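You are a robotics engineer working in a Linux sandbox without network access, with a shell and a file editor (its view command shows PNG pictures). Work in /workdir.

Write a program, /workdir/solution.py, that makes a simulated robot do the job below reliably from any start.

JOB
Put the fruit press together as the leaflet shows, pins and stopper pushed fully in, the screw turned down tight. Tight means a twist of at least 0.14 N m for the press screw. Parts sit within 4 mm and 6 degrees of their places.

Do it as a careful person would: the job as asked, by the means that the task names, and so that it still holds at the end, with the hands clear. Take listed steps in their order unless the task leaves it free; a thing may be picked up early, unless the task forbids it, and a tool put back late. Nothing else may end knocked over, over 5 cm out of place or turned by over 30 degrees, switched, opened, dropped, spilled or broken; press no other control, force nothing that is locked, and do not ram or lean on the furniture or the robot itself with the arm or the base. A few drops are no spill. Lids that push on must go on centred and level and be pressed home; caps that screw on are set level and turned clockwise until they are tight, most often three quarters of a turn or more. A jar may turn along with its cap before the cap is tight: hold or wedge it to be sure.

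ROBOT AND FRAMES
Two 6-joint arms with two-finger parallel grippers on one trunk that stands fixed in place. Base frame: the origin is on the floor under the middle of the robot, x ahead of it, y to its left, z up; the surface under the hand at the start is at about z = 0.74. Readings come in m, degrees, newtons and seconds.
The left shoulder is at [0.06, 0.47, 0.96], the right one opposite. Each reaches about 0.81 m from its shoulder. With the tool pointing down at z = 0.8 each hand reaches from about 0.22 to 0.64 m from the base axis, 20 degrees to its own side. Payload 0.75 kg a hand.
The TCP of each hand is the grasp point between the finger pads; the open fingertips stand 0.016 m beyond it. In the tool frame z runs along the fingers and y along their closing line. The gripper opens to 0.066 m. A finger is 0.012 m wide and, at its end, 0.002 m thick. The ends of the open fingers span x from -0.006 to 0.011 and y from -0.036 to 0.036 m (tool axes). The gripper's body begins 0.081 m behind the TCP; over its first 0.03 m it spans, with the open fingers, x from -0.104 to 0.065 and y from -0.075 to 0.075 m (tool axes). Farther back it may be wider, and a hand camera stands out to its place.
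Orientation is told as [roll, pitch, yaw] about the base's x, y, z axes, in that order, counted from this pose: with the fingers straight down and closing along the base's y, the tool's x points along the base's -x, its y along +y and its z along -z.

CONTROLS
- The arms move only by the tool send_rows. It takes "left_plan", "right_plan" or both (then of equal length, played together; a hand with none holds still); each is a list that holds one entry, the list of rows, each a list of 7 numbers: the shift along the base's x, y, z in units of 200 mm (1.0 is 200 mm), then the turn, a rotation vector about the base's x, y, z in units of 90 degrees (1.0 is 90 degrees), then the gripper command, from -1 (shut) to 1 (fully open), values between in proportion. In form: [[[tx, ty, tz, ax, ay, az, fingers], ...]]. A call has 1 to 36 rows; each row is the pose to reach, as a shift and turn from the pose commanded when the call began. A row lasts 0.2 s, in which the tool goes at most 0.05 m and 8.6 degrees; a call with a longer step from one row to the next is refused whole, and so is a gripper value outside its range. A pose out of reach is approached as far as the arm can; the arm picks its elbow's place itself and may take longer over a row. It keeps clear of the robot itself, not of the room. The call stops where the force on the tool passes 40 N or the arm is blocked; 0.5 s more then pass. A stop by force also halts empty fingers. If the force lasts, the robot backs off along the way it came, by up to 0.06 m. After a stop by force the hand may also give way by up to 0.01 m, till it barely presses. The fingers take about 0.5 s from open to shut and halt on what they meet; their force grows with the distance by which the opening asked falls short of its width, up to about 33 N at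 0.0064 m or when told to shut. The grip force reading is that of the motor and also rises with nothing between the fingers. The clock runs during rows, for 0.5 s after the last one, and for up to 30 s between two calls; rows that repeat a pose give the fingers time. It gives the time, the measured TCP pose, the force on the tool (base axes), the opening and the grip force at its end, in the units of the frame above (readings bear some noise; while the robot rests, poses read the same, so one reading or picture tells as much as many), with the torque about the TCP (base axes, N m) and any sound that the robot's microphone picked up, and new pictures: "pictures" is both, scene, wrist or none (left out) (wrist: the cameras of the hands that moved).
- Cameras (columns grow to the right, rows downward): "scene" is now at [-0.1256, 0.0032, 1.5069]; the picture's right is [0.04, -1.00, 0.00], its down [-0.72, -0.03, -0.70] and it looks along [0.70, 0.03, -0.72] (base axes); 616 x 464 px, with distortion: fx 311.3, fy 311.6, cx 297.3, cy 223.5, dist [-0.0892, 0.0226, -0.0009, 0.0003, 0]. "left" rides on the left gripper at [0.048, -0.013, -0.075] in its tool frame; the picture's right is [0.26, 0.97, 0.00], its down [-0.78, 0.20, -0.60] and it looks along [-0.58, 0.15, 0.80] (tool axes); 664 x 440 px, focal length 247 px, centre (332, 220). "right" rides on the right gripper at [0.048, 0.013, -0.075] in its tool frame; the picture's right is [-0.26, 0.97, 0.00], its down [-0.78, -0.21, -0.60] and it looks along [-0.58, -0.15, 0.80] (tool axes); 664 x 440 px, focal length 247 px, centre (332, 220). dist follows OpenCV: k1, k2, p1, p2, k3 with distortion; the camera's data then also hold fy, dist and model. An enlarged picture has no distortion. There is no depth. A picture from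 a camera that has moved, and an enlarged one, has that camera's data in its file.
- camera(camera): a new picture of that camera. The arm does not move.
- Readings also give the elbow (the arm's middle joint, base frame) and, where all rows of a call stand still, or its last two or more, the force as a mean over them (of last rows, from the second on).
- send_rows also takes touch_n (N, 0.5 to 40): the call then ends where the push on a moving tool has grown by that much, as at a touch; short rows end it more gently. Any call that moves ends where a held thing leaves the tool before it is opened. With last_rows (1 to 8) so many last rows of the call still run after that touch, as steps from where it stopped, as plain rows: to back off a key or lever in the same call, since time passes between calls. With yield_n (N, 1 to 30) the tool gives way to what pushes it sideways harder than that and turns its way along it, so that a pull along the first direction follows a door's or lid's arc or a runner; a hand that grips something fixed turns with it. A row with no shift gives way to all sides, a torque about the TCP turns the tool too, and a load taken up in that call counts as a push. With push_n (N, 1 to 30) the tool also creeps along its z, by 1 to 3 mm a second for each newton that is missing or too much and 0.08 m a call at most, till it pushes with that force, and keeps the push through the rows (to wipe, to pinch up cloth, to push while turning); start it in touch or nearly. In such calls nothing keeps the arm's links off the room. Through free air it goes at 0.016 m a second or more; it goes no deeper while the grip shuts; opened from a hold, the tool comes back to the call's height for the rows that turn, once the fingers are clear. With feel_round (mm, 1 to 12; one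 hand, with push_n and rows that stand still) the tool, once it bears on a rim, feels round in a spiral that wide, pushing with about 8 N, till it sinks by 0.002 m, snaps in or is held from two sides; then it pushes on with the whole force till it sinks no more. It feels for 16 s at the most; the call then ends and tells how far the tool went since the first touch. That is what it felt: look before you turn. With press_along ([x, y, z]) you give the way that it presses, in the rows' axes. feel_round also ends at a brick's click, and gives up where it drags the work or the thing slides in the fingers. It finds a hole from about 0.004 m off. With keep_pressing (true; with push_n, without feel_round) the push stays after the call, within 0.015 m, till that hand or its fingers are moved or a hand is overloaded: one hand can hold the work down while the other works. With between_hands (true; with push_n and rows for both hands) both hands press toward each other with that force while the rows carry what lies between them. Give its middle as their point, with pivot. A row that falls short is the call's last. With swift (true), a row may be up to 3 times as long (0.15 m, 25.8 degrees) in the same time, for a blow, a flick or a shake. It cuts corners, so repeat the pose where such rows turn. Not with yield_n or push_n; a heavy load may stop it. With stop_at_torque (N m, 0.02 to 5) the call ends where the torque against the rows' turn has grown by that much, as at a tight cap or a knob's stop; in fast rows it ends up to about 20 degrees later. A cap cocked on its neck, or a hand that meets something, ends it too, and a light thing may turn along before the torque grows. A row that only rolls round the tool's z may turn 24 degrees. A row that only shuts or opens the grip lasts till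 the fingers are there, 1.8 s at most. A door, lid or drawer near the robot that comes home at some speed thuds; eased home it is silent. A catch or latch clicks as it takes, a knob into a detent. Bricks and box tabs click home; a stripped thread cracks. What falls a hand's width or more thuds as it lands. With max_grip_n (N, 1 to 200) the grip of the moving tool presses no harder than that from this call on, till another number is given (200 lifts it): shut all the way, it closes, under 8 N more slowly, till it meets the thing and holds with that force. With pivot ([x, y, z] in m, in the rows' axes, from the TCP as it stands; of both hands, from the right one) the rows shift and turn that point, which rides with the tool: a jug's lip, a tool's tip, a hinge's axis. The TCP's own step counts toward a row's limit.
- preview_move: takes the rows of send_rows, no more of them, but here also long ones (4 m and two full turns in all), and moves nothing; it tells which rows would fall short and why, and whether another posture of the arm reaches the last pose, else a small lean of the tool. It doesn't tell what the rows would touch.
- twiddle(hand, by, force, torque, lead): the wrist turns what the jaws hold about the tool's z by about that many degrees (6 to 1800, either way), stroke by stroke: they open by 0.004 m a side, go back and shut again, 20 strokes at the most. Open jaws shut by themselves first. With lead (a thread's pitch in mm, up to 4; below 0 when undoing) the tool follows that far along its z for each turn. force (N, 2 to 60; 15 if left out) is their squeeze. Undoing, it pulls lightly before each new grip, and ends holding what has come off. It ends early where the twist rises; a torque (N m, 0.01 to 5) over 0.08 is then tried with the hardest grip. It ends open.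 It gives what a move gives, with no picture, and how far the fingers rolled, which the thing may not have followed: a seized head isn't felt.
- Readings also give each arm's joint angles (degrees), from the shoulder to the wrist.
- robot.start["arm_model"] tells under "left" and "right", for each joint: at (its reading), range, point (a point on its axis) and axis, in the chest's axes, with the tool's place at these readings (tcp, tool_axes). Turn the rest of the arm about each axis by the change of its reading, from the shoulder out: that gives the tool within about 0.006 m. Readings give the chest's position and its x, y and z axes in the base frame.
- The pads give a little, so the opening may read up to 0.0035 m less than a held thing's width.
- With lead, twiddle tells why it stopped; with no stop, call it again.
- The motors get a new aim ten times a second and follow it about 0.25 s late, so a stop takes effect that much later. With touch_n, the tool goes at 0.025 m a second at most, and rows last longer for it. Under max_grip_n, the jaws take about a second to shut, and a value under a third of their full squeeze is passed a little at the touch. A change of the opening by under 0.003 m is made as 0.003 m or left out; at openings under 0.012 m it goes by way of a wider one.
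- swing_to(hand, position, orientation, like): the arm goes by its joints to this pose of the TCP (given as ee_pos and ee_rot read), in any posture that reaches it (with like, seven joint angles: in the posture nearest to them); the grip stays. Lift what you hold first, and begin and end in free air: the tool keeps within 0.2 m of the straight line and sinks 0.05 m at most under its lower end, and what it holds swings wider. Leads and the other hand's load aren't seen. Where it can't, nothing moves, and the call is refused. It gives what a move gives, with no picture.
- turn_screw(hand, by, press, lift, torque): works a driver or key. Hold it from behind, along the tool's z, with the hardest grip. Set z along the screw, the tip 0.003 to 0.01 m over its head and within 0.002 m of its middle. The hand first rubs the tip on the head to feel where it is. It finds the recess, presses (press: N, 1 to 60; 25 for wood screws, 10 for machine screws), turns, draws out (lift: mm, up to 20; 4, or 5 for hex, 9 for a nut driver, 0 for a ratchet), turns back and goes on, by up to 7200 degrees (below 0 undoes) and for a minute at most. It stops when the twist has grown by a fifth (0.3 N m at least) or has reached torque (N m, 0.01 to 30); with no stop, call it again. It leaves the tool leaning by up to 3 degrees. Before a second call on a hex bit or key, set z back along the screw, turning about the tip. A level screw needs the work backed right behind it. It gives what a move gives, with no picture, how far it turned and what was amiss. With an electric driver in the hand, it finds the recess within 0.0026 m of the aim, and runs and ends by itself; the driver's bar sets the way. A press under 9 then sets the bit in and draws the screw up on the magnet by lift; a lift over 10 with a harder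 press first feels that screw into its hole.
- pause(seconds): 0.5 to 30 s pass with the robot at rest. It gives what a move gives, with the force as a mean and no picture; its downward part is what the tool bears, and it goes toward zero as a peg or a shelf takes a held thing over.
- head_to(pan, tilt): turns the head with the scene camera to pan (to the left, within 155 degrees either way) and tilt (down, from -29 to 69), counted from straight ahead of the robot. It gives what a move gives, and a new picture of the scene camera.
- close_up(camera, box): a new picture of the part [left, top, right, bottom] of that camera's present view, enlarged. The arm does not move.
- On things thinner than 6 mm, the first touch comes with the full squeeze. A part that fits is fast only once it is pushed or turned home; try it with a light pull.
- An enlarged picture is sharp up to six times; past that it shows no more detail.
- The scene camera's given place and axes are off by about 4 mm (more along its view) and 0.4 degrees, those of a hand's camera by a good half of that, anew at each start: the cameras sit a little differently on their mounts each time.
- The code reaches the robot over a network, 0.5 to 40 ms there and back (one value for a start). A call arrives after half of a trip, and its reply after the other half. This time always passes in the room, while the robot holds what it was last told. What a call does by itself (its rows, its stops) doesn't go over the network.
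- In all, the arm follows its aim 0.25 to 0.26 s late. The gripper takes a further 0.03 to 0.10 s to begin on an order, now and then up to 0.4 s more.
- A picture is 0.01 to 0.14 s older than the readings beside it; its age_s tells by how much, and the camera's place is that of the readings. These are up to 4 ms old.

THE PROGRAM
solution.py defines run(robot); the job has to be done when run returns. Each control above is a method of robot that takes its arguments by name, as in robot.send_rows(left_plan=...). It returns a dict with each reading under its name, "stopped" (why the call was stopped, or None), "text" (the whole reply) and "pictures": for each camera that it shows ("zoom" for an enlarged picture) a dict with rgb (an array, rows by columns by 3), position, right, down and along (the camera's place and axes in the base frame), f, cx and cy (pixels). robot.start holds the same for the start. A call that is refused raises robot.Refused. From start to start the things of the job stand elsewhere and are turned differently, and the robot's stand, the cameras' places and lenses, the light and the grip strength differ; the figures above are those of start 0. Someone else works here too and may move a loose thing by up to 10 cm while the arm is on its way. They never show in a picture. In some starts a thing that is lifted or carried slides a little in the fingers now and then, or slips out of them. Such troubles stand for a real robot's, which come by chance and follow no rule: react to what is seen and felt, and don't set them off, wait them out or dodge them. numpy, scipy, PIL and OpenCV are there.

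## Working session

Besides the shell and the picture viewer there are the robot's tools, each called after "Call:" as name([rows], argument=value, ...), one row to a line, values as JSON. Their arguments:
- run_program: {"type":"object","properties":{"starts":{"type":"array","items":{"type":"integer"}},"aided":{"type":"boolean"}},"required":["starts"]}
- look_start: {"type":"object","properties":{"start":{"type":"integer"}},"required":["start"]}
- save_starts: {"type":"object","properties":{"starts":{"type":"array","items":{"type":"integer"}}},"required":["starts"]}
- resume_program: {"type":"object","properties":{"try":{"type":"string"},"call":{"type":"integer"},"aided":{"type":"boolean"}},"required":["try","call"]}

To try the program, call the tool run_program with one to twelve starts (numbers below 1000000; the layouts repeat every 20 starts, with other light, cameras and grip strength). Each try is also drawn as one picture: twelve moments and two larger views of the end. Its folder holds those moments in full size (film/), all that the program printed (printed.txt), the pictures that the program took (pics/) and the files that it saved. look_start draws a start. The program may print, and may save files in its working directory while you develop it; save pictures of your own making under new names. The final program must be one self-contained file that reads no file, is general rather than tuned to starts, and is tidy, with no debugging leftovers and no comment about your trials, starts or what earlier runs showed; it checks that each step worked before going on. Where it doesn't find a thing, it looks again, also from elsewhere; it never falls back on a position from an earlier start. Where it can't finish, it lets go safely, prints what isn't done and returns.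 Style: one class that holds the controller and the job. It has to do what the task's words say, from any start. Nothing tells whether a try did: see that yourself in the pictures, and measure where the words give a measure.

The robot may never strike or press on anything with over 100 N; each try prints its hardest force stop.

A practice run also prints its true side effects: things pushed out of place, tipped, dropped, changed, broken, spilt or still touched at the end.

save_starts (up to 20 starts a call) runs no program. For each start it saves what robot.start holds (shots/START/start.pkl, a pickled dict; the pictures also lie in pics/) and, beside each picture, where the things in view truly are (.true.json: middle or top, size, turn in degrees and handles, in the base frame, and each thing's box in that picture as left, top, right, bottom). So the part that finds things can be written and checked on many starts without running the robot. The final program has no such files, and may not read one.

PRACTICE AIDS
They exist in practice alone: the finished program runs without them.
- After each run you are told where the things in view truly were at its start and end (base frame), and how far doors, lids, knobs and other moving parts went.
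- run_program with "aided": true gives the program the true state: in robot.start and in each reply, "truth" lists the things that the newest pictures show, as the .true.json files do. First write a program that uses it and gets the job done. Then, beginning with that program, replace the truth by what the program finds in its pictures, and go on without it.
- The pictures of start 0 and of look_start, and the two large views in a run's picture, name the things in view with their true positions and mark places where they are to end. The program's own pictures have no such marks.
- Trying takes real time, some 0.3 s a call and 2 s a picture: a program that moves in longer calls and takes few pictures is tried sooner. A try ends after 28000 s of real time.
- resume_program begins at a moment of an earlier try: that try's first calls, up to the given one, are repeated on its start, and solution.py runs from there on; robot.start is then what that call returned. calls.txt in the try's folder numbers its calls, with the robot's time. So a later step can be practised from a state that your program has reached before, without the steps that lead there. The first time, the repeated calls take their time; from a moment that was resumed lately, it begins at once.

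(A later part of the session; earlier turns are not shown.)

```bash
cd /workdir && cat src/g_job.py src/e_survey.py
```

```text
    # ------------------------------------------------------------ the job

    def say(self, *words):
        pass

    def slots(self):
        return [seat(self.pose['base'] @ at(yaw=yaw) @ at(STAVE_RADIUS, 0, SLOT_FLOOR), 12, 4, 0.75)
                for yaw in (22.5, 67.5, 157.5, 112.5, -67.5, -22.5, -112.5, -157.5)]

    def places(self):
        base = self.pose['base']
        ahead, shoulder, top = base[:3, 0], SLOT_FLOOR + STAVE_SHOULDER, SLOT_FLOOR + STAVE_TOP
        return {
            'wide hoop': seat(base @ at(z=PLATFORM), shoulder - PLATFORM, -10, 1, lead=top - shoulder, most=-10, snug='stave'),
            'narrow hoop': seat(base @ at(z=shoulder), top - shoulder, 6, 1, most=6, snug='stave'),
            'plunger': seat(base @ at(z=PLATFORM), top - PLATFORM, 91, 1.2),
            'cap': seat(base @ at(z=159), 12, 9, 1.2),
            'yoke': seat(base @ at(z=SOCKET_FLOOR, yaw=90), 50, 50, 0.75),
            'pin 0': seat(base @ PIN_HOLES[0] @ at(z=-23), 24, 24, 0.75, ahead),
            'pin 1': seat(base @ PIN_HOLES[1] @ at(z=-23), 24, 24, 0.75, ahead),
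            'screw': seat(pose_of(carry(self.pose['yoke'], 0.1884 * UP[None])[0], base[:3, :3]), 36, 35, 1.5, turns=[yaw + half for half in (0, 180) for yaw in (15, 30, 45, 60)]),
            'stopper': seat(base @ SPOUT @ at(z=-23), 24, 24, 1, ahead),
        }

    def choose_stave(self, slot, later):
        """The stave for this slot that leaves the easiest ones for the later slots, whose costs are given."""
        waiting, options = [name for name in later if name not in self.done], []
        for name in waiting:
            rest = np.array([later[other] for other in waiting if other != name], ndmin=2)
            cost = -999 if self.has_entered(name, slot) else min(self.plan(name, slot, ['left']).cost, 99)
            options.append((cost + rest[linear_sum_assignment(rest)].sum(), name))
        return min(options)[1]

    def set_staves(self):
        """Fill the open slots. A stave that has fallen over is first stood in the rack again."""
        staves = [name for name in HOLDERS if kind_of(name) == 'stave' and name not in self.done]
        slots = [slot for slot in self.slots() if all(gap(slot.pose, place.pose)[0] > 8 for place in self.done.values())]
        for name in staves:
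            if self.pose[name][2, 2] < 0.9:
                self.move(name, min(self.berths(name), key=lambda berth: self.plan(name, berth).cost))
        costs = {name: [min(self.plan(name, slot, ['left'], staves).cost, 99) for slot in slots] for name in staves}
        for index, slot in enumerate(slots):
            self.bring(self.choose_stave(slot, {name: row[index + 1:] for name, row in costs.items()}), slot)

    def straighten(self):
        """See that all staves stand upright; one that leans in its slot is pushed up."""
        staves = {name: slot for name, slot in self.done.items() if kind_of(name) == 'stave'}
        for _ in range(10):
            self.clear_view()
            views = [self.look('scene', self.bounds(*staves))]
            for name, slot in list(staves.items()) * 2:
                self.review(views, name, postures('stave', slot.pose))
            leans = {name: np.degrees(self.pose[name][:3, 2] @ slot.pose[:3, 0]) for name, slot in staves.items()}
            self.say('leans', np.array(list(leans.values())))
            name = max(leans, key=lambda name: abs(leans[name]))
            if abs(leans[name]) < 3:
                return
            side, home = np.sign(leans[name]), staves[name].pose
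            faces = [(1.7 - y * y / 125 if side > 0 else -6.8, y, STAVE_TOP + z)
                     for y, z in ((0, -8), (16, -3), (-16, -3), (14, 2), (-14, 2))]
            self.poke(name, home @ at(pitch=side), carry(self.pose[name], np.array(faces) * MM), -side * home[:3, 0])
        raise RuntimeError('the staves do not stand upright')

    def crank_tool(self, azimuth):
        """The pose of the left hand that has its fingertips in the way of the screw's bar at this azimuth."""
        hub = carry(self.pose['screw'], BAR_HEIGHT * MM * UP[None])[0]
        heading = bearing(hub - SHOULDER['left'])
        heading += 0.25 * wrapped(azimuth - heading - 180)
        return self.fingertip(hub + turn('z', azimuth) @ (CRANK, 0, -0.007), tool_axes(heading, 57))

    def sweep(self, start, end, force=0):
        """Lead the fingertips clockwise round the screw. Returns the azimuth that they get to."""
        azimuths = np.linspace(start, end, int((start - end) / 7) + 4)[1:].tolist() + [end] * 3 * (force > 3)
        self.trace('left', map(self.crank_tool, azimuths), force * turn('z', end - 90)[:, 0])
        tip = carry(self.pose['left'], FINGERTIP[None] * MM)[0]
        return end + wrapped(bearing(tip - self.pose['screw'][:3, 3]) - end)

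    def sight_screw(self):
        """Find how the yoke leans and how the screw stands in it."""
        views = [self.look('left'), self.look('scene', self.bounds('screw', 'yoke'))]
        self.put('yoke', self.done['yoke'].pose)
        result = self.locate_hand('left', views, {'yoke': spread((1.3, 0.8, 0.5), (0.3, 1.5, 0.3))})
        share = self.review(views, 'screw', postures('screw', self.pose['screw'])).overall
        p, y = (inverse(self.pose['base']) @ self.pose[n] for n in ('screw', 'yoke'))
        self.say('screw %.2f %.2f' % (result.overall, share), p[:3, 3] * 1e3, bearing(p[:3, 1]) % 180, 'yoke', y[:3, 3] * 1e3, np.degrees(y[0, 2]))
        if share < 0.4:
            raise RuntimeError('the screw is not seen in the yoke')

    def to_go(self):
        """By about how many degrees the screw has to be turned until it bears on the cap."""
        return (self.pose['screw'][2, 3] - TABLE - (CAP_TOP + 1) * MM) / LEAD * 360

    def stroke(self):
        """Push the bar round by half a turn, harder where it resists. Tells whether it stood the hardest push."""
        facing = bearing(SHOULDER['left'] - self.pose['screw'][:3, 3])
        bar, end = facing + wrapped(bearing(self.pose['screw'][:3, 1]) - facing, 180), facing - 107
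        self.travel('left', shifted(self.crank_tool(bar + 35), 0.035 * UP))
        self.sight_screw()
        bar += wrapped(bearing(self.pose['screw'][:3, 1]) - bar, 180)
        self.glide('left', self.crank_tool(bar + 35))
        finger, force = self.sweep(bar + 35, np.clip(bar + 100 - self.to_go(), end, bar + 20)), 2
        while finger > end + 5 and force <= TIGHTENING_FORCE:
            before, finger = finger, self.sweep(finger, finger - (10 if force < 3 else 2), force)
            self.say('step', force, finger, self.arms['left'].force)
            force = force + 2 if before - finger < 3 else max(force - 2, 2) if before - finger > 8 else force
        turned = finger - 12 - bar
        self.put('screw', self.pose['screw'] @ at(z=turned / 360 * LEAD / MM, yaw=turned))
        self.glide('left', self.crank_tool(finger + 10), push=STILL)
        self.glide('left', shifted(self.pose['left'], 0.035 * UP))
        return force > TIGHTENING_FORCE

    def tighten(self):
        """Turn the screw down by its bar with the shut fingertips until it is on the cap and gives way no more."""
        self.park('right')
        self.parent['screw'], self.arms['left'].grip = 'yoke', 0
        for _ in range(16):
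            if self.stroke():
                self.sight_screw()
                if self.to_go() < 70:
                    self.tight = True
                    return
        raise RuntimeError('the screw does not get tight')

    def stand_yoke_up(self):
        """Cranking leaves the yoke leaning in its sockets; a push at a leg brings it upright."""
        home = self.done['yoke'].pose
        for _ in range(4):
            self.clear_view()
            views = [self.look('scene', self.bounds('screw', 'yoke', 'base'))]
            self.review(views, 'yoke', [home @ at(z=25) @ at(roll=lean) @ at(z=-25) for lean in (0, 1.8, -1.8)])
            off = carry(inverse(home) @ self.pose['yoke'], np.array([(0, 0, 0.212)]))[0, 1]
            self.say('yoke off', off * 1e3)
            if abs(off) < 0.002:
                return
            points = carry(self.pose['yoke'], np.array([(leg, np.sign(off) * 7, 190) for leg in (-98, 98)]) * MM)
            self.poke('yoke', home, points, -np.sign(off) * home[:3, 1])

    def is_free(self, name, pose, berth):
        """Whether no other thing comes so near to a part at this pose, the table and its holder aside."""
        holder = HOLDERS.get(name, [None])[0] if pose[2, 2] > 0.9 else None
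        around = self.solids([thing for thing in self.others(name) if thing != holder])
        return distances(carry(pose, self.shape[name].skin), *around).min() > berth

    def berths(self, name):
        """The free places in the holder that a stave, the yoke or the screw came in."""
        kind = kind_of(name)
        depth, least = {'stave': (11.6, 6), 'yoke': (41.8, 41), 'screw': (42, 41)}.get(kind, (0, 0))
        poses = [self.pose[holder] @ pose for other, (holder, pose) in HOLDERS.items() if kind_of(other) == kind]
        return [seat(pose, depth, least, 0.75, turns=(0, 180)) for pose in poses
                if depth and self.is_free(name, pose, 0.008)]

    def spots(self, name, stances):
        """Free places for putting a part down: its berths, then the table between the two arms."""
        yield from self.berths(name)
        for y, x, stance in product((0, 60, -60, 120, -120, 180, -180, 260, -260), (340, 280, 400), stances):
            pose = at(x, y, TABLE / MM) @ stance
            if self.is_free(name, pose, 0.03):
                yield seat(pose, 0, 0, 2)

    def restage(self, name, place):
        """Move a part to a spot from where one grasp serves to bring it to its place."""
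        known, options = self.pose[name], []
        self.strayed.add(name)
        stances = [stance for stance in STEADY[kind_of(name)] if abs(stance[1, 2]) < 0.01 and stance[2, 2] > -0.9]
        for spot in self.spots(name, stances):
            self.put(name, spot.pose)
            second = self.plan(name, place).cost
            self.put(name, known)
            first = self.plan(name, spot) if second < 30 else Record(cost=np.inf)
            options.append((first.cost + second, first, spot))
            self.say('spot', spot.pose[:3, 3], spot.pose[:3, 2], first.cost, second)
            if min(option[0] for option in options) < 10 + len(options):
                break
        _, first, spot = min(options, key=lambda option: option[0], default=(0, Record(cost=np.inf), None))
        self.take(name, first)
        self.leave(first.hand, spot)
        if not self.sight(first.hand, name):
            self.lost.add(name)
            raise RuntimeError(f'the {name} has not stayed where it was put')

    def move(self, name, place):
        """Take a part to a place and leave it there. Returns the hand that did it."""
        plan = self.plan(name, place)
        if plan.cost > 30:
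            self.restage(name, place)
            plan = self.plan(name, place)
        if plan.cost < np.inf:
            self.say('>>', name, plan.hand, plan.cost, plan.grasp.pose[:3, 3] * 1e3, plan.grasp.pose[:3, 2], plan.grasp.bother)
        self.take(name, plan)
        self.leave(plan.hand, place)
        self.tried[name, plan.hand, plan.index] -= 1
        return plan.hand

    def has_entered(self, name, place):
        """Whether a part stands in the way that leads into its place."""
        short, aside, lean = self.shortfall(name, place)
        return aside < 5 and lean < 12 and -3 < short < (place.depth + place.lead) / MM - 2

    def shortfall(self, name, place):
        """How far a part is short of its place and how far beside it, in millimetres, and by how much it leans."""
        miss = (place.pose - self.pose[name])[:3, 3] / MM
        lean = np.degrees(np.linalg.norm(np.cross(place.pose[:3, 2], self.pose[name][:3, 2])))
        return miss @ place.axis, np.linalg.norm(np.cross(miss, place.axis)), lean

    def push_in(self, name, place, force):
        """Push a part that is short of its place: a pin is gripped for that, others are pressed down from above."""
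        if place.axis @ UP > -0.5:
            plan = self.plan(name, place)
            self.say('regrip', name, plan.cost)
            self.grip(name, plan)
            self.push_home(plan.hand, place)
            self.let_go(plan.hand)
            self.tried[name, plan.hand, plan.index] -= 0.7
            return plan.hand
        skin = self.bounds(name)
        top = skin[skin[:, 2] > skin[:, 2].max() - 0.002]
        points = top[::len(top) // 6 + 1] if 'hoop' in name else [top.mean(axis=0)]
        return self.poke(name, self.homed(name, place), points, -UP, force, place.snug)

    def press_in(self, name, place, hand):
        """See that a part sits in its place, with the help of a hand that is near it, and push it there if need be."""
        for force in (2, 4, 7, 10, None):
            views = [self.look(hand), self.look('scene', self.bounds(name))]
            self.locate_hand(hand, views, {name: self.looseness(name)})
            stages = np.arange(0, place.depth + place.lead + 0.004, 0.005)
            guesses = postures(kind_of(name), self.pose[name])
            share = self.review(views, name, guesses + [shifted(guesses[0], -out * place.axis) for out in stages]).overall
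            short, aside, lean = self.shortfall(name, place)
            self.say('<< seat', name, 'share %.2f short %.1f aside %.1f lean %.1f' % (share, short, aside, lean))
            if share < 0.4 or aside > 8:
                self.lost.add(name)
                raise RuntimeError(f'the {name} is not seen in its place')
            if short < 2.8 if place.axis @ UP < -0.5 else short < 1.5:
                return
            if force:
                hand = self.push_in(name, place, force)
        raise RuntimeError(f'the {name} does not go fully in')

    def bring(self, name, place):
        """Bring a part into its place. One that has got there half way is taken anew if it can be, else pushed on."""
        if self.has_entered(name, place) and (self.shortfall(name, place)[0] < 2 or self.plan(name, place).cost > 30):
            place.pose, hand = self.homed(name, place), 'left'
        else:
            hand = self.move(name, place)
        self.press_in(name, place, hand)
        self.done[name] = place
        self.mark(name)

    def build(self):
        """Do the job. After a mishap, take stock and go on from what is there."""
        for attempt in range(ATTEMPTS):
            try:
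                self.prepare(attempt)
                self.assemble()
                if not self.undone():
                    print('The press is put together.')
                    return
            except (RuntimeError, self.robot.Refused) as mishap:
                print(f'Mishap: {mishap}.')
                self.mark('mishap')
        for step in (self.free_hands, self.free_hands, self.clear_view):
            with suppress(RuntimeError, self.robot.Refused):
                step()
        print('Not done:', ', '.join(self.undone()) or 'the last check')

    def assemble(self):
        """Go through the leaflet's steps that are not done yet."""
        self.set_staves()
        for name in STEPS:
            if name not in self.done:
                self.take_stock()
                if name in ('wide hoop', 'narrow hoop', 'plunger'):
                    self.straighten()
                self.bring(name, self.places()[name])
        if not self.tight:
            self.tighten()
            self.mark('tight')
        self.stand_yoke_up()
        for name in ('pin 0', 'pin 1'):
            self.press_in(name, self.done[name], self.push_in(name, self.done[name], 0))
        if 'stopper' not in self.done:
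            self.bring('stopper', self.places()['stopper'])
        self.take_stock()

    def put_away(self, hand):
        """Put down what the hand holds at the first spot that it can get it to, at worst just as it hangs."""
        arm = self.arms[hand]
        name = arm.holds
        if self.lift(hand, arm.way_back):
            with suppress(RuntimeError):
                self.lost.add(name)
                self.sight_load(hand, 2)
                self.lost.discard(name)
        if not self.grips(hand) or self.room(self.bounds(name), self.obstacles(hand)) < 0:
            self.let_go(hand)
        else:
            stances = [stance for stance in STEADY[kind_of(name)] if abs(stance[1, 2]) < 0.01]
            hanging = [rested(kind_of(name), at(yaw=yaw) @ self.pose[name]) for yaw in (0, 45, -45)]
            tool = inverse(self.pose[name]) @ self.pose[hand]
            for spot in chain(self.spots(name, stances), self.spots(name, hanging)):
                if spot.depth and (name in self.lost or self.tried[name] > 1):
                    continue
                if self.way_to_leave(hand, name, tool, arm.width, spot, self.around_place(name, spot)).cost < 30:
                    self.tried[name] += 1
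                    self.leave(hand, spot)
                    break
            else:
                raise RuntimeError(f'there is no spot for the {name}')
        self.lost.add(name)

    def free_hands(self):
        for hand, arm in self.arms.items():
            if arm.holds:
                self.put_away(hand)

    def prepare(self, attempt):
        """Get to know the table and the hands, unless that is done; then make sure of where everything is."""
        if not self.ready:
            for hand in SIDE:
                self.wake(hand)
            self.survey(attempt)
            for hand in SIDE:
                self.calibrate(hand)
                self.park(hand)
            self.ready = True
        self.free_hands()
        self.take_stock()
        self.mark('ready')

    def undone(self):
        return [name for name in PARTS if name not in self.done] + ['tightening the screw'] * (not self.tight)


    # ------------------------------------------------------------ finding things

    def bounds(self, *names):
        return np.concatenate([carry(self.pose[name], self.shape[name].skin) for name in names])

    def aim_head(self, pan, tilt):
        picture = self.note(self.robot.head_to(pan=pan, tilt=tilt))['pictures']['scene']
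        left, _, right = np.linalg.svd(np.array([picture['right'], picture['down'], picture['along']]).T)
        self.add('scene camera', None, pose_of(picture['position'], left @ right))

    def look_about(self, middle):
        """A view of the table round a point from the scene camera."""
        return self.look('scene', middle + np.array([(x, y, z) for x, z in ((-0.27, 0), (0.2, 0.16))
                                                     for y in (-0.26, 0.26)]))

    def look_down(self, middle):
        """A view of the table round a point from the camera of the nearer hand."""
        hand = 'left' if middle[1] > -0.05 else 'right'
        self.park(OTHER[hand])
        heading, hull, obstacles = bearing(middle - SHOULDER[hand]), self.hull(hand, OPEN), self.obstacles(hand)
        poses = [pose_of(middle + turn('z', heading) @ (-back, 0, height), tool_axes(heading, 45, 180))
                 for back in (0, 0.05, 0.1, 0.15, 0.25) for height in (0.27, 0.38)]
        self.arms[hand].grip = OPEN
        self.travel(hand, min(poses, key=lambda pose: max(self.strain(hand, pose, hull, obstacles), 1)))
        view = self.look(hand)
        self.locate_hand(hand, [view])
        return view

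    def survey(self, attempt):
        """Find all things on the table with the scene camera, turned a little differently at each attempt."""
        self.aim_head(2 + 7 * wrapped(attempt, 3), 42 + attempt % 4)
        roots = ('base', 'rack', 'stand', 'block', 'cradle', 'plunger', 'cap', 'wide hoop', 'narrow hoop')
        for name in roots:
            self.add(name, SHAPES[name], at())
        for name, (holder, pose) in HOLDERS.items():
            self.add(name, SHAPES[kind_of(name)], pose, holder)
        self.add('leaflet', SHAPES['leaflet'], at(), 'rack')
        views = [self.look_about(middle) for middle in BANDS]
        for name in roots:
            stances = [at()] if name in GRASPS else FACING
            matches = [match for view, middle in zip(views, BANDS)
                       for match in self.search(name, view, middle, (0.22, 0.19), stances, 4)]
            merit, pose = max(matches, key=lambda match: match[0], default=(0, shifted(at(), BANDS[1])))
            self.say('survey', name, merit, pose[:3, 3])
            if merit < 0.2 and name not in GRASPS:
                raise RuntimeError(f'the {name} is not seen')
            self.put(name, pose)
        views = [self.look('scene', self.bounds(*self.visible(name))) for name in roots]
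        for _ in range(2):
            free = {name: spread((3, 3, 0), (0, 0, 2)) for name in roots}
            self.fit(views, {'scene camera': spread(4, 0.4), **free}, hunt=False)

    def calibrate(self, hand):
        """Find how the hand's camera sits from its fingers, and the arm's error from views of the base."""
        camera, fingers = f'{hand} camera', [f'{hand} finger {finger}' for finger in (1, -1)]
        base = self.pose['base'][:3, 3]
        heading = bearing(base - SHOULDER[hand])
        for k, (swing, tilt, roll) in enumerate(((0, 45, 0), (35, 50, 0), (-30, 30, 180), (10, 60, 0))):
            axes = tool_axes(heading + SIDE[hand] * swing, tilt, roll)
            place = base + 0.3 * UP - (0.1, 0.1, 0.16, 0.1)[k] * unit([*(base - SHOULDER[hand])[:2], 0])
            self.travel(hand, pose_of(place, axes))
            if k < 3:
                self.set_fingers(hand, (OPEN, 0.036, OPEN)[k])
            view = self.look(hand)
            if k < 3:
                mount = spread((1.5, 1.5, 3) if k == 0 else (0.7, 0.7, 1.5), 0.1, self.pose[camera][:3, :3])
                self.fit([view], {camera: mount}, fingers)
            self.fit([view], {hand: self.hand_spread(hand)})
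            self.locate_hand(hand, [view])

    def outlooks(self, near):
        """Views in which to seek a thing, each with the middle of the part of the table that it shows."""
        middles = [np.r_[np.clip(near[:2], (0.3, -0.6), (0.7, 0.6)), TABLE], *BANDS]
        for look in (self.look_about, self.look_down):
            for middle in middles:
                yield look(middle), middle

    def recognise(self, name, cameras, guesses):
        """Take a close look for a thing at these poses. Tells whether it is at one of them."""
        points = np.concatenate([carry(pose, self.shape[name].skin) for pose in guesses])
        views = [self.unexplained(self.look(camera, points), name) for camera in cameras]
        result = self.review(views, name, guesses, 1)
        self.say('recognise', name, result.overall, result.met, self.pose[name][:3, 3], self.pose[name][:3, 2])
        return result.overall > 0.55 and result.met > 25

    def find(self, name):
        """Find a thing that is not where it was: right below that, round about, then all over the table."""
        known, kind = self.pose[name], kind_of(name)
        self.parent[name] = None
        self.strayed.add(name)
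        drops = np.arange(0, np.clip(self.bounds(name)[:, 2].min() - TABLE, 0.001, 0.13), 0.006)
        if self.recognise(name, ['scene'], [shifted(known, -drop * UP) for drop in drops]):
            return
        self.put(name, at())
        for view, middle in self.outlooks(known[:3, 3]):
            for stances in (STEADY[kind], STEADY[kind] + PROPPED[kind]) if kind in GRASPS else (FACING,):
                for merit, pose in self.search(name, view, middle, 0.19, stances, 12, 0.15)[:2]:
                    self.say('match', name, merit, pose[:3, 3], pose[:3, 2])
                    if merit > 0.3 and self.recognise(name, sorted({view.camera, 'scene'}), twins(kind, pose)):
                        return
                    self.put(name, at())
        self.put(name, known)
        raise RuntimeError(f'the {name} is not found')

    def take_stock(self):
        """See that every thing is where it is known to be, and find those that are not."""
        self.clear_view()
        glance = self.fit([self.look_about(middle) for middle in BANDS], {'scene camera': spread(0.1, 0.01)}, hunt=False)
        self.say('glance', *['%s %.2f/%d' % (n, glance.share[n], glance.amount[n]) for n in glance.share if glance.share[n] < 0.6])
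        for name in sorted(self.things(), key=lambda name: name in self.lost):
            if name in self.lost or glance.share[name] < 0.5 and glance.amount[name] > 10:
                views = [self.look('scene', self.bounds(name))]
                result = self.review(views, name, postures(kind_of(name), self.pose[name]))
                self.say('stock', name, result.overall, result.shown)
                if result.overall < 0.5 and (result.shown > 30 or name in self.lost):
                    self.lost.add(name)
                    self.find(name)
                self.lost.discard(name)
        for name, place in list(self.done.items()):
            short, aside, _ = self.shortfall(name, place)
            if max(short, aside) > 10:
                del self.done[name]
```

```bash
cd /workdir && cat src/d_motion.py src/c_search.py
```

```text
    # ------------------------------------------------------------ where the hands truly are

    def error_terms(self, hand, joints):
        """The twists that make up the way from the tool's reading to its true pose; the last six are local."""
        arm = links(hand, joints)
        per_joint = jacobian(arm)
        return np.c_[2 * per_joint, 0.6 * per_joint * joint_play(arm)[0], spread(1.2, 0.8, arm.tool[:3, :3]),
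                     spread(1.5, 0.4), spread(1.0, 0.2)]

    def note(self, reply):
        """Bring the model of the robot up to these readings."""
        for hand, arm in self.arms.items():
            axes = Rotation.from_euler('xyz', reply[f'{hand}_ee_rot'], degrees=True).as_matrix() @ FINGERS_DOWN
            read = pose_of(reply[f'{hand}_ee_pos'], axes)
            joints = np.delete(reply[f'{hand}_joint angles'], 2) * JOINT_SIGNS[hand]
            per_joint = jacobian(links(hand, joints)) * np.repeat([1 / MM, 300], 3)[:, None]
            miss = twist_between(links(hand, joints).tool, read) * np.repeat([1 / MM, 300], 3)
            joints = joints + np.linalg.solve(per_joint.T @ per_joint + 4 * np.eye(6), per_joint.T @ miss)
            if arm.joints is not None:
                fade = np.r_[np.ones(24), np.full(6, np.exp(-abs(joints - arm.joints).max() / 20))]
                arm.error, arm.doubt = fade * arm.error, np.outer(fade, fade) * arm.doubt + np.diag(1 - fade ** 2)
            arm.read, arm.joints, arm.width = read, joints, reply[f'{hand}_gripper_width']
            arm.force = np.array(reply[f'{hand}_ft_force'])
            self.put(hand, twisted(read, self.error_terms(hand, joints) @ arm.error))
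            frames = links(hand, joints)
            self.pose[f'{hand} upper arm'], self.pose[f'{hand} forearm'] = frames.upper, frames.fore
            for finger in (1, -1):
                self.pose[f'{hand} finger {finger}'] = self.pose[hand] @ at(y=finger * arm.width / 2 / MM)
        return reply

    def hand_spread(self, hand):
        """The twists by which the hand's true pose is uncertain."""
        arm = self.arms[hand]
        terms, floor = self.error_terms(hand, arm.joints), spread(1.2, 0.3)
        return np.linalg.cholesky(1.5 * terms @ arm.doubt @ terms.T + floor @ floor.T)

    def learn(self, hand, result):
        """Take the pose that a fit has found for the hand into the model of its error."""
        arm = self.arms[hand]
        terms = self.error_terms(hand, arm.joints)
        arm.doubt[24:, 24:] += 0.5 * np.eye(6)
        gain = arm.doubt @ terms.T @ np.linalg.inv(terms @ arm.doubt @ terms.T + result.doubt[hand])
        arm.error = arm.error + gain @ (twist_between(arm.read, self.pose[hand]) - terms @ arm.error)
        arm.doubt = arm.doubt - gain @ terms @ arm.doubt
        left = twist_between(arm.read, self.pose[hand]) - terms @ arm.error
        arm.error[24:] += np.linalg.solve(terms[:, 24:], left)

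    def locate_hand(self, hand, views, free=()):
        """Fit a hand, and the free bodies, to these views, and learn from it if it matches them."""
        result = self.fit(views, {hand: self.hand_spread(hand), **dict(free)})
        if result.overall > 0.45:
            self.learn(hand, result)
        return result

    def joints_for(self, hand, pose):
        """The joint readings at which the tool truly has this pose; None if it is out of reach."""
        joints = solve_arm(hand, pose)
        if joints is None:
            joints = solve_arm(hand, shifted(pose, 0.015 * unit(SHOULDER[hand] - pose[:3, 3]) + 0.015 * UP))
        for _ in range(2):
            if joints is not None:
                joints = solve_arm(hand, twisted(pose, -self.error_terms(hand, joints) @ self.arms[hand].error))
        return joints

    # ------------------------------------------------------------ keeping clear

    def obstacles(self, hand, ignore=()):
        own = self.family(hand) + [f'{hand} upper arm', f'{hand} forearm', *ignore]
        return self.solids([name for name in self.shape if name not in own])

    def hull(self, hand, width, loaded=False):
        """Points on the hand at this opening, and on its load, in the tool frame."""
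        points = [self.shape[hand].skin]
        points += [self.shape[f'{hand} finger {finger}'].skin + (0, finger * width / 2, 0) for finger in (1, -1)]
        if loaded and self.arms[hand].holds:
            points += [carry(inverse(self.pose[hand]) @ self.pose[name], self.shape[name].skin)
                       for name in self.family(self.arms[hand].holds)]
        return np.concatenate(points)

    def room(self, points, obstacles, enough=0.03):
        """The least distance of these points from the obstacles and the table."""
        frames, sizes = obstacles
        extent = np.einsum('mij,mj->mi', abs(frames[:, :3, :3]), sizes[:, :3]) + enough
        low, high = frames[:, :3, 3] - extent, frames[:, :3, 3] + extent
        near = ((low < points.max(axis=0)) & (high > points.min(axis=0))).all(axis=1)
        least = min(enough, points[:, 2].min() - TABLE)
        close = ((points[:, None] > low[near]) & (points[:, None] < high[near])).all(axis=2)
        if close.any():
            near[near] = close.any(axis=0)
            least = min(least, distances(points[close.any(axis=1)], frames[near], sizes[near]).min())
        return least

    def arm_room(self, hand, joints, hull, obstacles):
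        arm = links(hand, joints)
        tool = twisted(arm.tool, self.error_terms(hand, joints) @ self.arms[hand].error)
        forearm = np.linspace(arm.pivots[2], arm.pivots[3], 12)
        return min(self.room(carry(tool, hull), obstacles), self.room(forearm, obstacles, 0.07) - 0.04)

    def route(self, hand, goal):
        """Joint angles along a free way from where the arm is to the goal, with as wide a berth as can be had."""
        arm, obstacles = self.arms[hand], self.obstacles(hand)
        hull = self.hull(hand, arm.width, loaded=True)
        ends = [(links(hand, joints).tool, self.arm_room(hand, joints, hull, obstacles))
                for joints in (arm.joints, goal)]
        known = {}

        def length(start, end):
            return abs((end - start) * (2, 2, 1.5, 1, 1, 0.6)).max()

        def berth(start, end):
            """The least room along a stretch; near the ends of the way, less than elsewhere will do."""
            key = start.tobytes() + end.tobytes()
            if key not in known:
                known[key] = 0.03
                for joints in np.linspace(start, end, int(length(start, end) / 2.5) + 2):
                    tool, room = links(hand, joints).tool, self.arm_room(hand, joints, hull, obstacles)
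                    due = min(least - 0.002 + 0.15 * gap(pose, tool)[0] * MM for pose, least in ends)
                    if room < due:
                        known[key] = min(known[key], room * max(1, 0.012 / max(due, 0.002)))
                    if known[key] < 0.005:
                        break
            return known[key]

        def above(joints):
            tool, stops = links(hand, joints).tool, [joints]
            for height in (0.04, 0.09, 0.15, 0.25):
                inward = unit(SHOULDER[hand] - tool[:3, 3])
                higher = [solve_arm(hand, shifted(tool, height * UP + back * inward)) for back in (0, 0.03, 0.07)]
                stops += [stop for stop in higher if stop is not None and stop[2] > 29 and stop[4] > 12 and length(joints, stop) < 90][:1]
                stops.append(joints + (0, -90 * height, 0, 0, 0, 0))
            return stops

        def anywhere(joints):
            stop = joints + self.random.normal(0, 1, 6) * (12, 12, 14, 10, 15, 10) + (0, -14, 4, 0, 0, 0)
            return np.clip(stop, (-90, -60, 29, -165, 15, -165), (90, 62, 140, 165, 118, 165))

        ways = [[arm.joints, first, last, goal] for first in above(arm.joints) for last in above(goal)]
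        ways.sort(key=lambda way: sum(map(length, way, way[1:])))
        ways += [[arm.joints, anywhere(arm.joints), anywhere(goal), goal] for _ in range(150)]
        for wanted, count in ((0.022, 81), (0.012, None), (0.005, None)):
            for way in ways[:count]:
                if all(berth(way[k], way[k + 1]) >= wanted for k in (0, 2, 1)):
                    return [stop for before, stop in zip(way, way[1:]) if stop is not before]
        raise RuntimeError(f'the {hand} arm has no free way')

    # ------------------------------------------------------------ moving

    def send(self, hand, aims, **options):
        """Give the motors these joint angles, one a row. Tells whether all rows ran."""
        arm = self.arms[hand]
        poses = []
        for joints in aims:
            pose = links(hand, np.clip(joints, *JOINT_RANGE)).tool
            start = poses[-1] if poses else arm.aim
            count = int(max(np.divide(gap(start, pose), (140, 24)))) + 1
            poses += [twisted(start, twist_between(start, pose) * (k + 1) / count) for k in range(count)]
        while poses:
            count = next((k for k, pose in enumerate(poses[:36]) if gap(arm.aim, pose)[1] > 160), 36)
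            batch, poses = poses[:count], poses[count:]
            rows = [[*(twist_between(arm.aim, pose) / np.repeat([0.2, np.pi / 2], 3)).tolist(), 2 * arm.grip / OPEN - 1]
                    for pose in batch]
            reply = self.note(self.robot.send_rows(**{f'{hand}_plan': [rows]}, swift=True, **options))
            arm.aim = batch[-1]
            if reply['stopped'] or 'short by' in reply['text']:
                arm.aim = links(hand, arm.joints - self.play(hand, arm.joints)[0]).tool
                arm.adrift = True
                return False
        return True

    def play(self, hand, joints):
        """How far each joint comes to rest beyond its aim, and how far friction holds it back."""
        arm = self.arms[hand]
        sag, friction = joint_play(links(hand, joints), WEIGHTS.get(kind_of(arm.holds or ''), 0.0))
        return sag + arm.trim, friction

    def follow(self, hand, path, push=None):
        """Lead the joints along a path, leaning the aims against sag and friction, and then let them rest.

        A push, in newtons, builds up at the tool in the first steps. Without one the way is taken to be free.
        """
        arm = self.arms[hand]
        aims = []
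        for k, (before, joints) in enumerate(zip([arm.joints] + path, path)):
            frames = links(hand, joints)
            sag, friction = self.play(hand, joints)
            give = joint_give(frames, STILL if push is None else push * min(1, (k + 1) / min(3, len(path))), frames.tool[:3, 3])
            way = np.clip((joints - before + 0.05 * give) / 0.02, -1, 1)
            aims.append(joints - sag + give + friction * way)
        whole = self.send(hand, aims + aims[-1:] * 2 + [joints - sag])
        if whole and push is None and len(path) > 2:
            miss = max(np.divide(gap(frames.tool, arm.read), (10, 3)))
            if arm.adrift or miss > 1:
                arm.aim, arm.adrift = twisted(arm.aim, twist_between(frames.tool, arm.read)), False
                whole = miss < 2
            else:
                arm.trim = arm.trim + 0.1 * np.clip(arm.joints - joints, -0.6, 0.6)
        if not whole and push is None:
            raise RuntimeError(f'the {hand} arm was stopped on its way')

    def travel(self, hand, pose):
        """Go to a pose by a free way."""
        goal = self.joints_for(hand, pose)
        if goal is None:
            raise RuntimeError(f'the {hand} hand cannot reach its goal')
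        path, start = [], self.arms[hand].joints
        for joints in self.route(hand, goal):
            count = int(abs((joints - start) / (4, 4, 5, 9, 8, 13)).max()) + 3
            share = (1 - np.cos(np.linspace(0, np.pi, count + 1)[1:])) / 4 + np.linspace(0, 0.5, count + 1)[1:]
            path += list(start + share[:, None] * (joints - start))
            start = joints
        self.follow(hand, path)

    def trace(self, hand, poses, push=None):
        """Lead the tool through poses that lie close together, as near to each as the arm gets."""
        path = [self.arms[hand].joints]
        for pose in poses:
            inward = unit(SHOULDER[hand] - pose[:3, 3])
            options = (self.joints_for(hand, shifted(pose, back * inward)) for back in np.arange(0, 0.03, 0.001))
            path.append(next((joints for joints in options if joints is not None and joints[2] > min(21, path[-1][2])
                              and abs(joints - path[-1]).max() < 30), path[-1]))
        self.follow(hand, path[1:], push)

    def glide(self, hand, pose, pace=0.008, push=None):
        """Move the tool in a straight line, by steps of at most the pace."""
        start = self.pose[hand]
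        count = int(max(np.divide(gap(start, pose), (pace / MM, 3)))) + 1
        self.trace(hand, [twisted(start, twist_between(start, pose) * (k + 1) / count) for k in range(count)], push)

    def settle(self, hand, name, goal, axis, slack, tries=8):
        """Bring the hand, or what it holds, to a goal: within the slack across the axis, and loosely along it.

        Every joint that moves stops a little off its mark, so as few are moved as will do.
        """
        arm = self.arms[hand]
        weights = np.diag(np.repeat([1 / slack, 1 / np.radians(1.0)], 3))
        weights[:3, :3] += np.outer(axis, axis) * (1 / 0.002 - 1 / slack)
        for _ in range(tries):
            miss = weights @ twist_between(self.pose[name], goal)
            if np.linalg.norm(miss) < 1:
                return True
            if max(np.divide(gap(self.pose[name], goal), (10, 5))) > 1:
                break
            frames = links(hand, arm.joints)
            effect = weights @ jacobian(frames, self.pose[name][:3, 3])
            scatter = 0.04 + 0.6 * MM * np.linalg.norm(np.linalg.pinv(jacobian(frames), 0.02)[:, :3], axis=1)
            options = []
            for chosen in list(product((0, 1), repeat=6))[1:]:
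                part = effect * chosen
                step = np.linalg.solve(part.T @ part + 0.03 * np.eye(6), part.T @ miss)
                left = ((miss - part @ step) ** 2).sum() + 0.3 * ((part * scatter) ** 2).sum()
                options.append((left + 0.03 * step @ step, step))
            self.follow(hand, [arm.joints + min(options, key=lambda option: option[0])[1]])
        return False

    def set_fingers(self, hand, width, rows=3):
        arm = self.arms[hand]
        arm.grip = float(np.clip(width, 0, OPEN))
        self.note(self.robot.send_rows(**{f'{hand}_plan': [[[0] * 6 + [2 * arm.grip / OPEN - 1]] * rows]}))

    def park_pose(self, hand):
        return pose_of([0.24, 0.56 * SIDE[hand], 1.12], FINGERS_DOWN)

    def park(self, hand):
        if gap(self.pose[hand], self.park_pose(hand))[0] > 40:
            self.travel(hand, self.park_pose(hand))

    def clear_view(self):
        for hand in SIDE:
            self.park(hand)

    def wake(self, hand):
        """Take the arm out of the scene camera's way, from a known aim."""
        pose = self.park_pose(hand)
        angles = Rotation.from_matrix(pose[:3, :3] @ FINGERS_DOWN).as_euler('xyz', degrees=True)
        rise = max(0.0, 1.13 - self.arms[hand].read[2, 3])
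        self.note(self.robot.send_rows(**{f'{hand}_plan': [[[0, 0, rise / 0.2 * k / 6, 0, 0, 0, 1] for k in range(1, 7)]]}))
        self.note(self.robot.swing_to(hand=hand, position=pose[:3, 3].tolist(), orientation=angles.tolist(),
                                      like=np.insert(solve_arm(hand, pose) * JOINT_SIGNS[hand], 2, 0).tolist()))
        self.arms[hand].aim = pose


    def looseness(self, name):
        """The twists by which a thing that nothing holds may be off its known pose."""
        sizes = (2.5, 3) if name in self.strayed else LOOSENESS.get(kind_of(name), (1.2, (1.5, 1.5, 0)))
        return spread(*sizes if kind_of(name) in GRASPS else ((1, 1, 0), (0, 0, 0.5)), self.pose[name][:3, :3])

    def review(self, views, name, guesses, enough=0.8):
        """Fit a thing from each of these poses, keep the best fit and return it."""
        found = []
        for pose in guesses:
            self.put(name, pose)
            result = self.fit(views, {name: self.looseness(name)}, self.visible(name))
            found.append((result.evidence - 2 * bool(found), result, self.pose[name]))
            if result.overall > enough and result.met > 40:
                break
        _, result, pose = max(found, key=lambda match: match[0])
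        self.put(name, pose)
        return result

    def unexplained(self, view, name):
        """The view without the edges that belong to other things."""
        known = np.zeros(view.size[::-1], np.uint8)
        seen = self.samples(view, self.others(name))
        ends = np.stack([seen.where - 0.6 * seen.steps, seen.where + 0.6 * seen.steps], axis=1)
        cv2.polylines(known, list(ends.round().astype(np.int32)), False, 1, 3)
        return Record(**vars(view) | {'maps': {}, 'gates': {colour: gate & (known == 0)
                                                            for colour, gate in view.gates.items()}})

    def relief(self, name, corner, size):
        """How high the other things rise over the table, in square cells that begin at a corner."""
        cells = np.stack(np.meshgrid(*[np.arange(0, side, CELL) for side in size], [0], indexing='ij'), axis=-1)
        heights = np.zeros(cells.shape[:2])
        for frame, sizes in zip(*self.solids([thing for thing in self.others(name) if thing != 'leaflet'])):
            inside = distances(cells.reshape(-1, 3) + [*corner, frame[2, 3]], frame[None], sizes[None]) < -MM
            top = frame[2, 3] + abs(frame[2, :3]) @ sizes[:3] - TABLE
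            heights = np.maximum(heights, top * inside.reshape(heights.shape))
        return heights

    def search(self, name, view, middle, reach, stances, tries, highest=MM):
        """Look for a thing that rests in one of these stances on whatever lies within reach of the middle.

        Returns the best matches, each as its merit and its pose. The model is left as it was.
        """
        known, family = self.pose[name], self.visible(name)
        self.put(name, at())
        view, border = self.unexplained(view, name), np.add(reach, (0.16, 0.16))
        heights = self.relief(name, middle[:2] - border, 2 * border)
        step = np.clip(3 * np.linalg.norm(self.pose[view.eye][:3, 3] - middle) / view.f, 0.003, 0.005)
        ticks = [np.arange(-half, half + 1e-6, step) for half in np.broadcast_to(reach, 2)]
        grid = np.stack(np.meshgrid(*ticks, [0]), axis=-1).reshape(-1, 3)
        leads = []
        for stance in stances:
            self.put(name, shifted(stance, middle))
            feet = self.random.permutation(self.bounds(name) - middle)[:50]
            under = np.clip((feet[:, :2] + grid[:, None, :2] + border) / CELL + 0.5, 0, np.subtract(heights.shape, 1))
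            rise = np.maximum(heights[tuple(under.astype(int).T)].T - feet[:, 2], 0).max(axis=1)
            shifts = (grid + rise[:, None] * UP)[rise < highest]
            shifts = shifts[self.colour_share(view, family, shifts, 6) > 0.4]
            colour = self.colour_share(view, family, shifts, 40)
            shifts, colour = shifts[colour > 0.5], colour[colour > 0.5]
            if len(shifts):
                score = colour + 2 * self.edge_share(view, family, shifts) - shifts[:, 2]
                leads += [(score[k], shifted(self.pose[name], shifts[k])) for k in np.argsort(-score)[:100]]
        leads.sort(key=lambda lead: -lead[0])
        tried, found = [], []
        for _, pose in leads:
            if len(tried) < tries and all(max(np.divide(gap(pose, other), (12, 25))) > 1 for other in tried):
                tried.append(pose)
                self.put(name, pose)
                doubt = spread((3, 3, 0), (0, 0, 6 * (len(stances) > 1))) if pose[2, 2] > 0.999 else spread(3, 7)
                result = self.fit([view], {name: doubt}, family)
                merit = result.overall * self.colour_share(view, family, np.zeros((1, 3)), 40)[0]
                found.append((merit * min(1, result.shown / 25), self.pose[name]))
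        self.put(name, known)
        return sorted(found, key=lambda match: -match[0])

    def colour_share(self, view, names, shifts, count):
        """For each shift of these bodies, the share of their inner points that has the right colour in the view."""
        shares = []
        for colour in {self.shape[name].colour for name in names} - {'any'}:
            core = np.concatenate([carry(self.pose[name], self.shape[name].core) for name in names
                                   if self.shape[name].colour == colour])
            core = core[np.unique(np.linspace(0, len(core) - 1, count).astype(int))]
            shares.append(pixels(view.colours[colour], self.project(view, core + shifts[:, None])[0]).mean(axis=1))
        return np.mean(shares, axis=0) if shares else np.ones(len(shifts))

    def edge_share(self, view, names, shifts):
        """For each shift of these bodies, about which share of their edges lies on edges of the view."""
        eye = self.pose[view.eye][:3, 3] - np.median(shifts, axis=0)
        shares = []
        for name in names:
            points, steps = self.outline(name, eye)
            chosen = self.random.permutation(np.flatnonzero(~hidden(points, eye, *self.solids(names))))
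            chosen = chosen[:max(20, 90 // len(names))]
            where = self.project(view, points[chosen] + shifts[:, None])[0]
            along = self.project(view, points[chosen] + steps[chosen] + shifts[:, None])[0] - where
            gaps = self.edge_gaps(view, self.shape[name].colour, where, along[..., ::-1] * (1, -1))
            inside = ((where > 0) & (where < view.size)).all(axis=2)
            shares.append(inside / (1 + (gaps / 2.5) ** 2))
        return np.concatenate(shares, axis=1).mean(axis=1)
```

Call:
run_program(starts=[41,43,44], aided=true)

```text
start 41: the program ran to its end; ended at 762 s after 400 calls; force stops 1, the hardest at 40 N; side effects: pr yoke is still touched; picture: runs/040_start41/film.png
truly, at the start (base frame, m): basket stave middle [0.6, 0.441, 0.801], turned -90.0 degrees; basket stave middle [0.6, 0.377, 0.801], turned -90.0 degrees; basket stave middle [0.6, 0.313, 0.801], turned -90.0 degrees; basket stave middle [0.6, 0.249, 0.801], turned -90.0 degrees; basket stave middle [0.66, 0.441, 0.801], turned -90.0 degrees; basket stave middle [0.66, 0.377, 0.801], turned -90.0 degrees; basket stave middle [0.66, 0.313, 0.801], turned -90.0 degrees; basket stave middle [0.66, 0.249, 0.801], turned -90.0 degrees; wide black hoop middle [0.403, 0.271, 0.753], turned -79.0 degrees; narrow bright hoop middle [0.389, 0.448, 0.748], turned -86.0 degrees; press plunger middle [0.443, -0.168, 0.807], turned -73.0 degrees; thrust cap middle [0.536, -0.295, 0.75], turned -85.0 degrees; press yoke middle [0.565, -0.385, 0.856], turned 0.0 degrees; yoke pin middle [0.601, -0.213, 0.761], turned -90.0 degrees; yoke pin middle [0.601, -0.255, 0.761], turned -90.0 degrees; spout stopper middle [0.601, -0.297,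 0.761], turned -90.0 degrees
truly, at the end (base frame, m): basket stave middle [0.6, 0.441, 0.801], turned -90.0 degrees; basket stave middle [0.6, 0.377, 0.801], turned -90.0 degrees; basket stave middle [0.6, 0.313, 0.801], turned -90.0 degrees; basket stave middle [0.6, 0.249, 0.801], turned -90.0 degrees; basket stave middle [0.66, 0.441, 0.801], turned -90.0 degrees; basket stave middle [0.66, 0.377, 0.801], turned -90.0 degrees; basket stave middle [0.66, 0.313, 0.801], turned -90.0 degrees; basket stave middle [0.66, 0.249, 0.801], turned -90.0 degrees; wide black hoop middle [0.403, 0.271, 0.753], turned -79.0 degrees; narrow bright hoop middle [0.389, 0.448, 0.748], turned -86.0 degrees; press plunger middle [0.46, -0.193, 0.807], turned -53.0 degrees; thrust cap middle [0.536, -0.295, 0.75], turned -85.0 degrees; press yoke middle [0.62, -0.025, 0.921], turned 75.0 degrees; yoke pin middle [0.601, -0.255, 0.761], turned -90.0 degrees; press screw middle [0.684, -0.165, 0.799], turned -81.0 degrees
6 59.8  0.1  0.1  0. ]
396 slid 2 [ 0.3 -0.5 59.4 -0.2  0.   0. ]
397 slid 0 [ 2.3  0.4 64.5  0.3 -0.2 -0.5]
399   sight yoke all 0.71 part 0.75/214 hand [-0.8 -0.2 -0.8  0.4  0.  -0.1] part [ 4.4  1.4 -0.3  0.6 -1.5  0.6] w 25.9
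399 leave 0.0 0.042
# 400 STOP stopped in row 5 (right hand): the force on the tool passed its limit at 40 N (the readings are from after the stop); the commanded pose is now the measured one
Traceback (most recent call last):
  File "/workdir/press.py", line 1113, in travel
    self.follow(hand, path)
    ~~~~~~~~~~~^^^^^^^^^^^^
  File "/workdir/harness.py", line 44, in follow
    arm=s.arms[hand]; q0=arm.joints; tr=arm.trim.copy(); r=PressBuilder.follow(s,hand,path,*a,**k)
                                                           ~~~~~~~~~~~~~~~~~~~^^^^^^^^^^^^^^^^^^^^
  File "/workdir/press.py", line 1100, in follow
    raise RuntimeError(f'the {hand} arm was stopped on its way')
RuntimeError: the right arm was stopped on its way
== MARK fail 400 t 761.9

start 43: the program ran to its end; ended at 415 s after 231 calls; force stops 1, the hardest at 40 N; side effects: none; picture: runs/040_start43/film.png
truly, at the start (base frame, m): basket stave middle [0.6, 0.441, 0.801], turned -90.0 degrees; basket stave middle [0.6, 0.377, 0.801], turned -90.0 degrees; basket stave middle [0.6, 0.313, 0.801], turned -90.0 degrees; basket stave middle [0.6, 0.249, 0.801], turned -90.0 degrees; basket stave middle [0.66, 0.441, 0.801], turned -90.0 degrees; basket stave middle [0.66, 0.377, 0.801], turned -90.0 degrees; basket stave middle [0.66, 0.313, 0.801], turned -90.0 degrees; basket stave middle [0.66, 0.249, 0.801], turned -90.0 degrees; wide black hoop middle [0.383, 0.272, 0.753], turned -95.0 degrees; narrow bright hoop middle [0.411, 0.489, 0.748], turned -72.0 degrees; press plunger middle [0.389, -0.122, 0.807], turned -84.0 degrees; thrust cap middle [0.433, -0.251, 0.75], turned -109.0 degrees; press yoke middle [0.565, -0.385, 0.856], turned 0.0 degrees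; yoke pin middle [0.601, -0.213, 0.761], turned -90.0 degrees; yoke pin middle [0.601, -0.255, 0.761], turned -90.0 degrees; spout stopper middle [0.601, -0.297, 0.761], turned -90.0 degrees
truly, at the end (base frame, m): basket stave middle [0.6, 0.441, 0.801], turned -90.0 degrees; basket stave middle [0.6, 0.377, 0.801], turned -90.0 degrees; basket stave middle [0.6, 0.313, 0.801], turned -90.0 degrees; basket stave middle [0.6, 0.249, 0.801], turned -90.0 degrees; basket stave middle [0.66, 0.441, 0.801], turned -90.0 degrees; basket stave middle [0.66, 0.377, 0.801], turned -90.0 degrees; basket stave middle [0.66, 0.313, 0.801], turned -90.0 degrees; basket stave middle [0.66, 0.249, 0.801], turned -90.0 degrees; wide black hoop middle [0.383, 0.272, 0.753], turned -95.0 degrees; narrow bright hoop middle [0.411, 0.489, 0.748], turned -72.0 degrees; press plunger middle [0.389, -0.122, 0.807], turned -84.0 degrees; thrust cap middle [0.433, -0.251, 0.75], turned -109.0 degrees; press yoke middle [0.586, 0.049, 0.876], turned 90.0 degrees; press screw middle [0.685, -0.165, 0.799], turned -89.0 degrees
 [-2.7 -3.7 35.6 -1.   1.  -0.2]
223 slid 2 [-0.3 -0.9 34.1 -0.2 -0.1  0.1]
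224 slid 0 [ 1.2 -2.2 38.1 -0.3 -0.2 -0.5]
225 slid 1 [-0.1 -1.8 45.3 -0.8  0.4 -0.4]
226 slid 2 [ 1.9 -0.7 46.  -0.3 -0.1 -0.4]
# 227 STOP stopped in row 8 (right hand): the force on the tool passed its limit at 40 N (the readings are from after the stop); the commanded pose is now the measured one
227 slid 3 [ 0.5 -2.8 39.1 -0.3  0.1 -0.3]
228 slid 4 [-3.1 -2.4 35.9 -0.7  0.8 -0.3]
229 slid 5 [-0.  -2.5 35.8 -0.3  0.1 -0.3]
Traceback (most recent call last):
  File "solution.py", line 13, in run
    if k<1: del b.done['yoke']; b.move('yoke',b.berths('yoke')[0]); b.take_stock()
                                ~~~~~~^^^^^^^^^^^^^^^^^^^^^^^^^^^^
  File "/workdir/press.py", line 1851, in move
    self.take(name, plan)
    ~~~~~~~~~^^^^^^^^^^^^
  File "/workdir/press.py", line 1461, in take
    raise RuntimeError(f'the {name} has not come along')
RuntimeError: the yoke has not come along
== MARK fail 231 t 415.2

start 44: the program ran to its end; ended at 505 s after 273 calls; force stops 1, the hardest at 40 N; side effects: pr yoke is still touched; picture: runs/040_start44/film.png
truly, at the start (base frame, m): basket stave middle [0.6, 0.441, 0.801], turned -90.0 degrees; basket stave middle [0.6, 0.377, 0.801], turned -90.0 degrees; basket stave middle [0.6, 0.313, 0.801], turned -90.0 degrees; basket stave middle [0.6, 0.249, 0.801], turned -90.0 degrees; basket stave middle [0.66, 0.441, 0.801], turned -90.0 degrees; basket stave middle [0.66, 0.377, 0.801], turned -90.0 degrees; basket stave middle [0.66, 0.313, 0.801], turned -90.0 degrees; basket stave middle [0.66, 0.249, 0.801], turned -90.0 degrees; wide black hoop middle [0.431, 0.22, 0.753], turned -107.0 degrees; narrow bright hoop middle [0.467, 0.423, 0.748], turned -96.0 degrees; press plunger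 middle [0.457, -0.114, 0.807], turned -116.0 degrees; thrust cap middle [0.498, -0.301, 0.75], turned -96.0 degrees; press yoke middle [0.565, -0.385, 0.856], turned 0.0 degrees; yoke pin middle [0.601, -0.213, 0.761], turned -90.0 degrees; yoke pin middle [0.601, -0.255, 0.761], turned -90.0 degrees; spout stopper middle [0.601, -0.297, 0.761], turned -90.0 degrees
truly, at the end (base frame, m): basket stave middle [0.6, 0.441, 0.801], turned -90.0 degrees; basket stave middle [0.6, 0.377, 0.801], turned -90.0 degrees; basket stave middle [0.6, 0.313, 0.801], turned -90.0 degrees; basket stave middle [0.6, 0.249, 0.801], turned -90.0 degrees; basket stave middle [0.66, 0.441, 0.801], turned -90.0 degrees; basket stave middle [0.66, 0.377, 0.801], turned -90.0 degrees; basket stave middle [0.66, 0.313, 0.801], turned -90.0 degrees; basket stave middle [0.66, 0.249, 0.801], turned -90.0 degrees; wide black hoop middle [0.431, 0.22, 0.753], turned -107.0 degrees; narrow bright hoop middle [0.467, 0.423, 0.748], turned -96.0 degrees; press plunger middle [0.457, -0.114, 0.807], turned -116.0 degrees; thrust cap middle [0.498, -0.301, 0.75], turned -96.0 degrees; press yoke middle [0.62, -0.024, 0.921], turned 75.0 degrees; yoke pin middle [0.601, -0.255, 0.761], turned -90.0 degrees; press screw middle [0.686, -0.165, 0.799], turned -90.0 degrees
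5 60.8 -0.   0.   0.1]
269 slid 2 [ 0.6 -0.5 62.6 -0.   0.  -0.2]
270 slid 0 [ 1.5  1.5 67.   0.4 -0.2 -0.2]
272   sight yoke all 0.81 part 0.71/212 hand [ 0.3  0.   0.1  0.1 -0.1 -0.1] part [ 0.7 -0.1  0.1  0.1 -0.4  0. ] w 25.9
272 leave 0.0 0.042
# 273 STOP stopped in row 5 (right hand): the force on the tool passed its limit at 40 N (the readings are from after the stop); the commanded pose is now the measured one
Traceback (most recent call last):
  File "/workdir/press.py", line 1113, in travel
    self.follow(hand, path)
    ~~~~~~~~~~~^^^^^^^^^^^^
  File "/workdir/harness.py", line 44, in follow
    arm=s.arms[hand]; q0=arm.joints; tr=arm.trim.copy(); r=PressBuilder.follow(s,hand,path,*a,**k)
                                                           ~~~~~~~~~~~~~~~~~~~^^^^^^^^^^^^^^^^^^^^
  File "/workdir/press.py", line 1100, in follow
    raise RuntimeError(f'the {hand} arm was stopped on its way')
RuntimeError: the right arm was stopped on its way
== MARK fail 273 t 505.4
```

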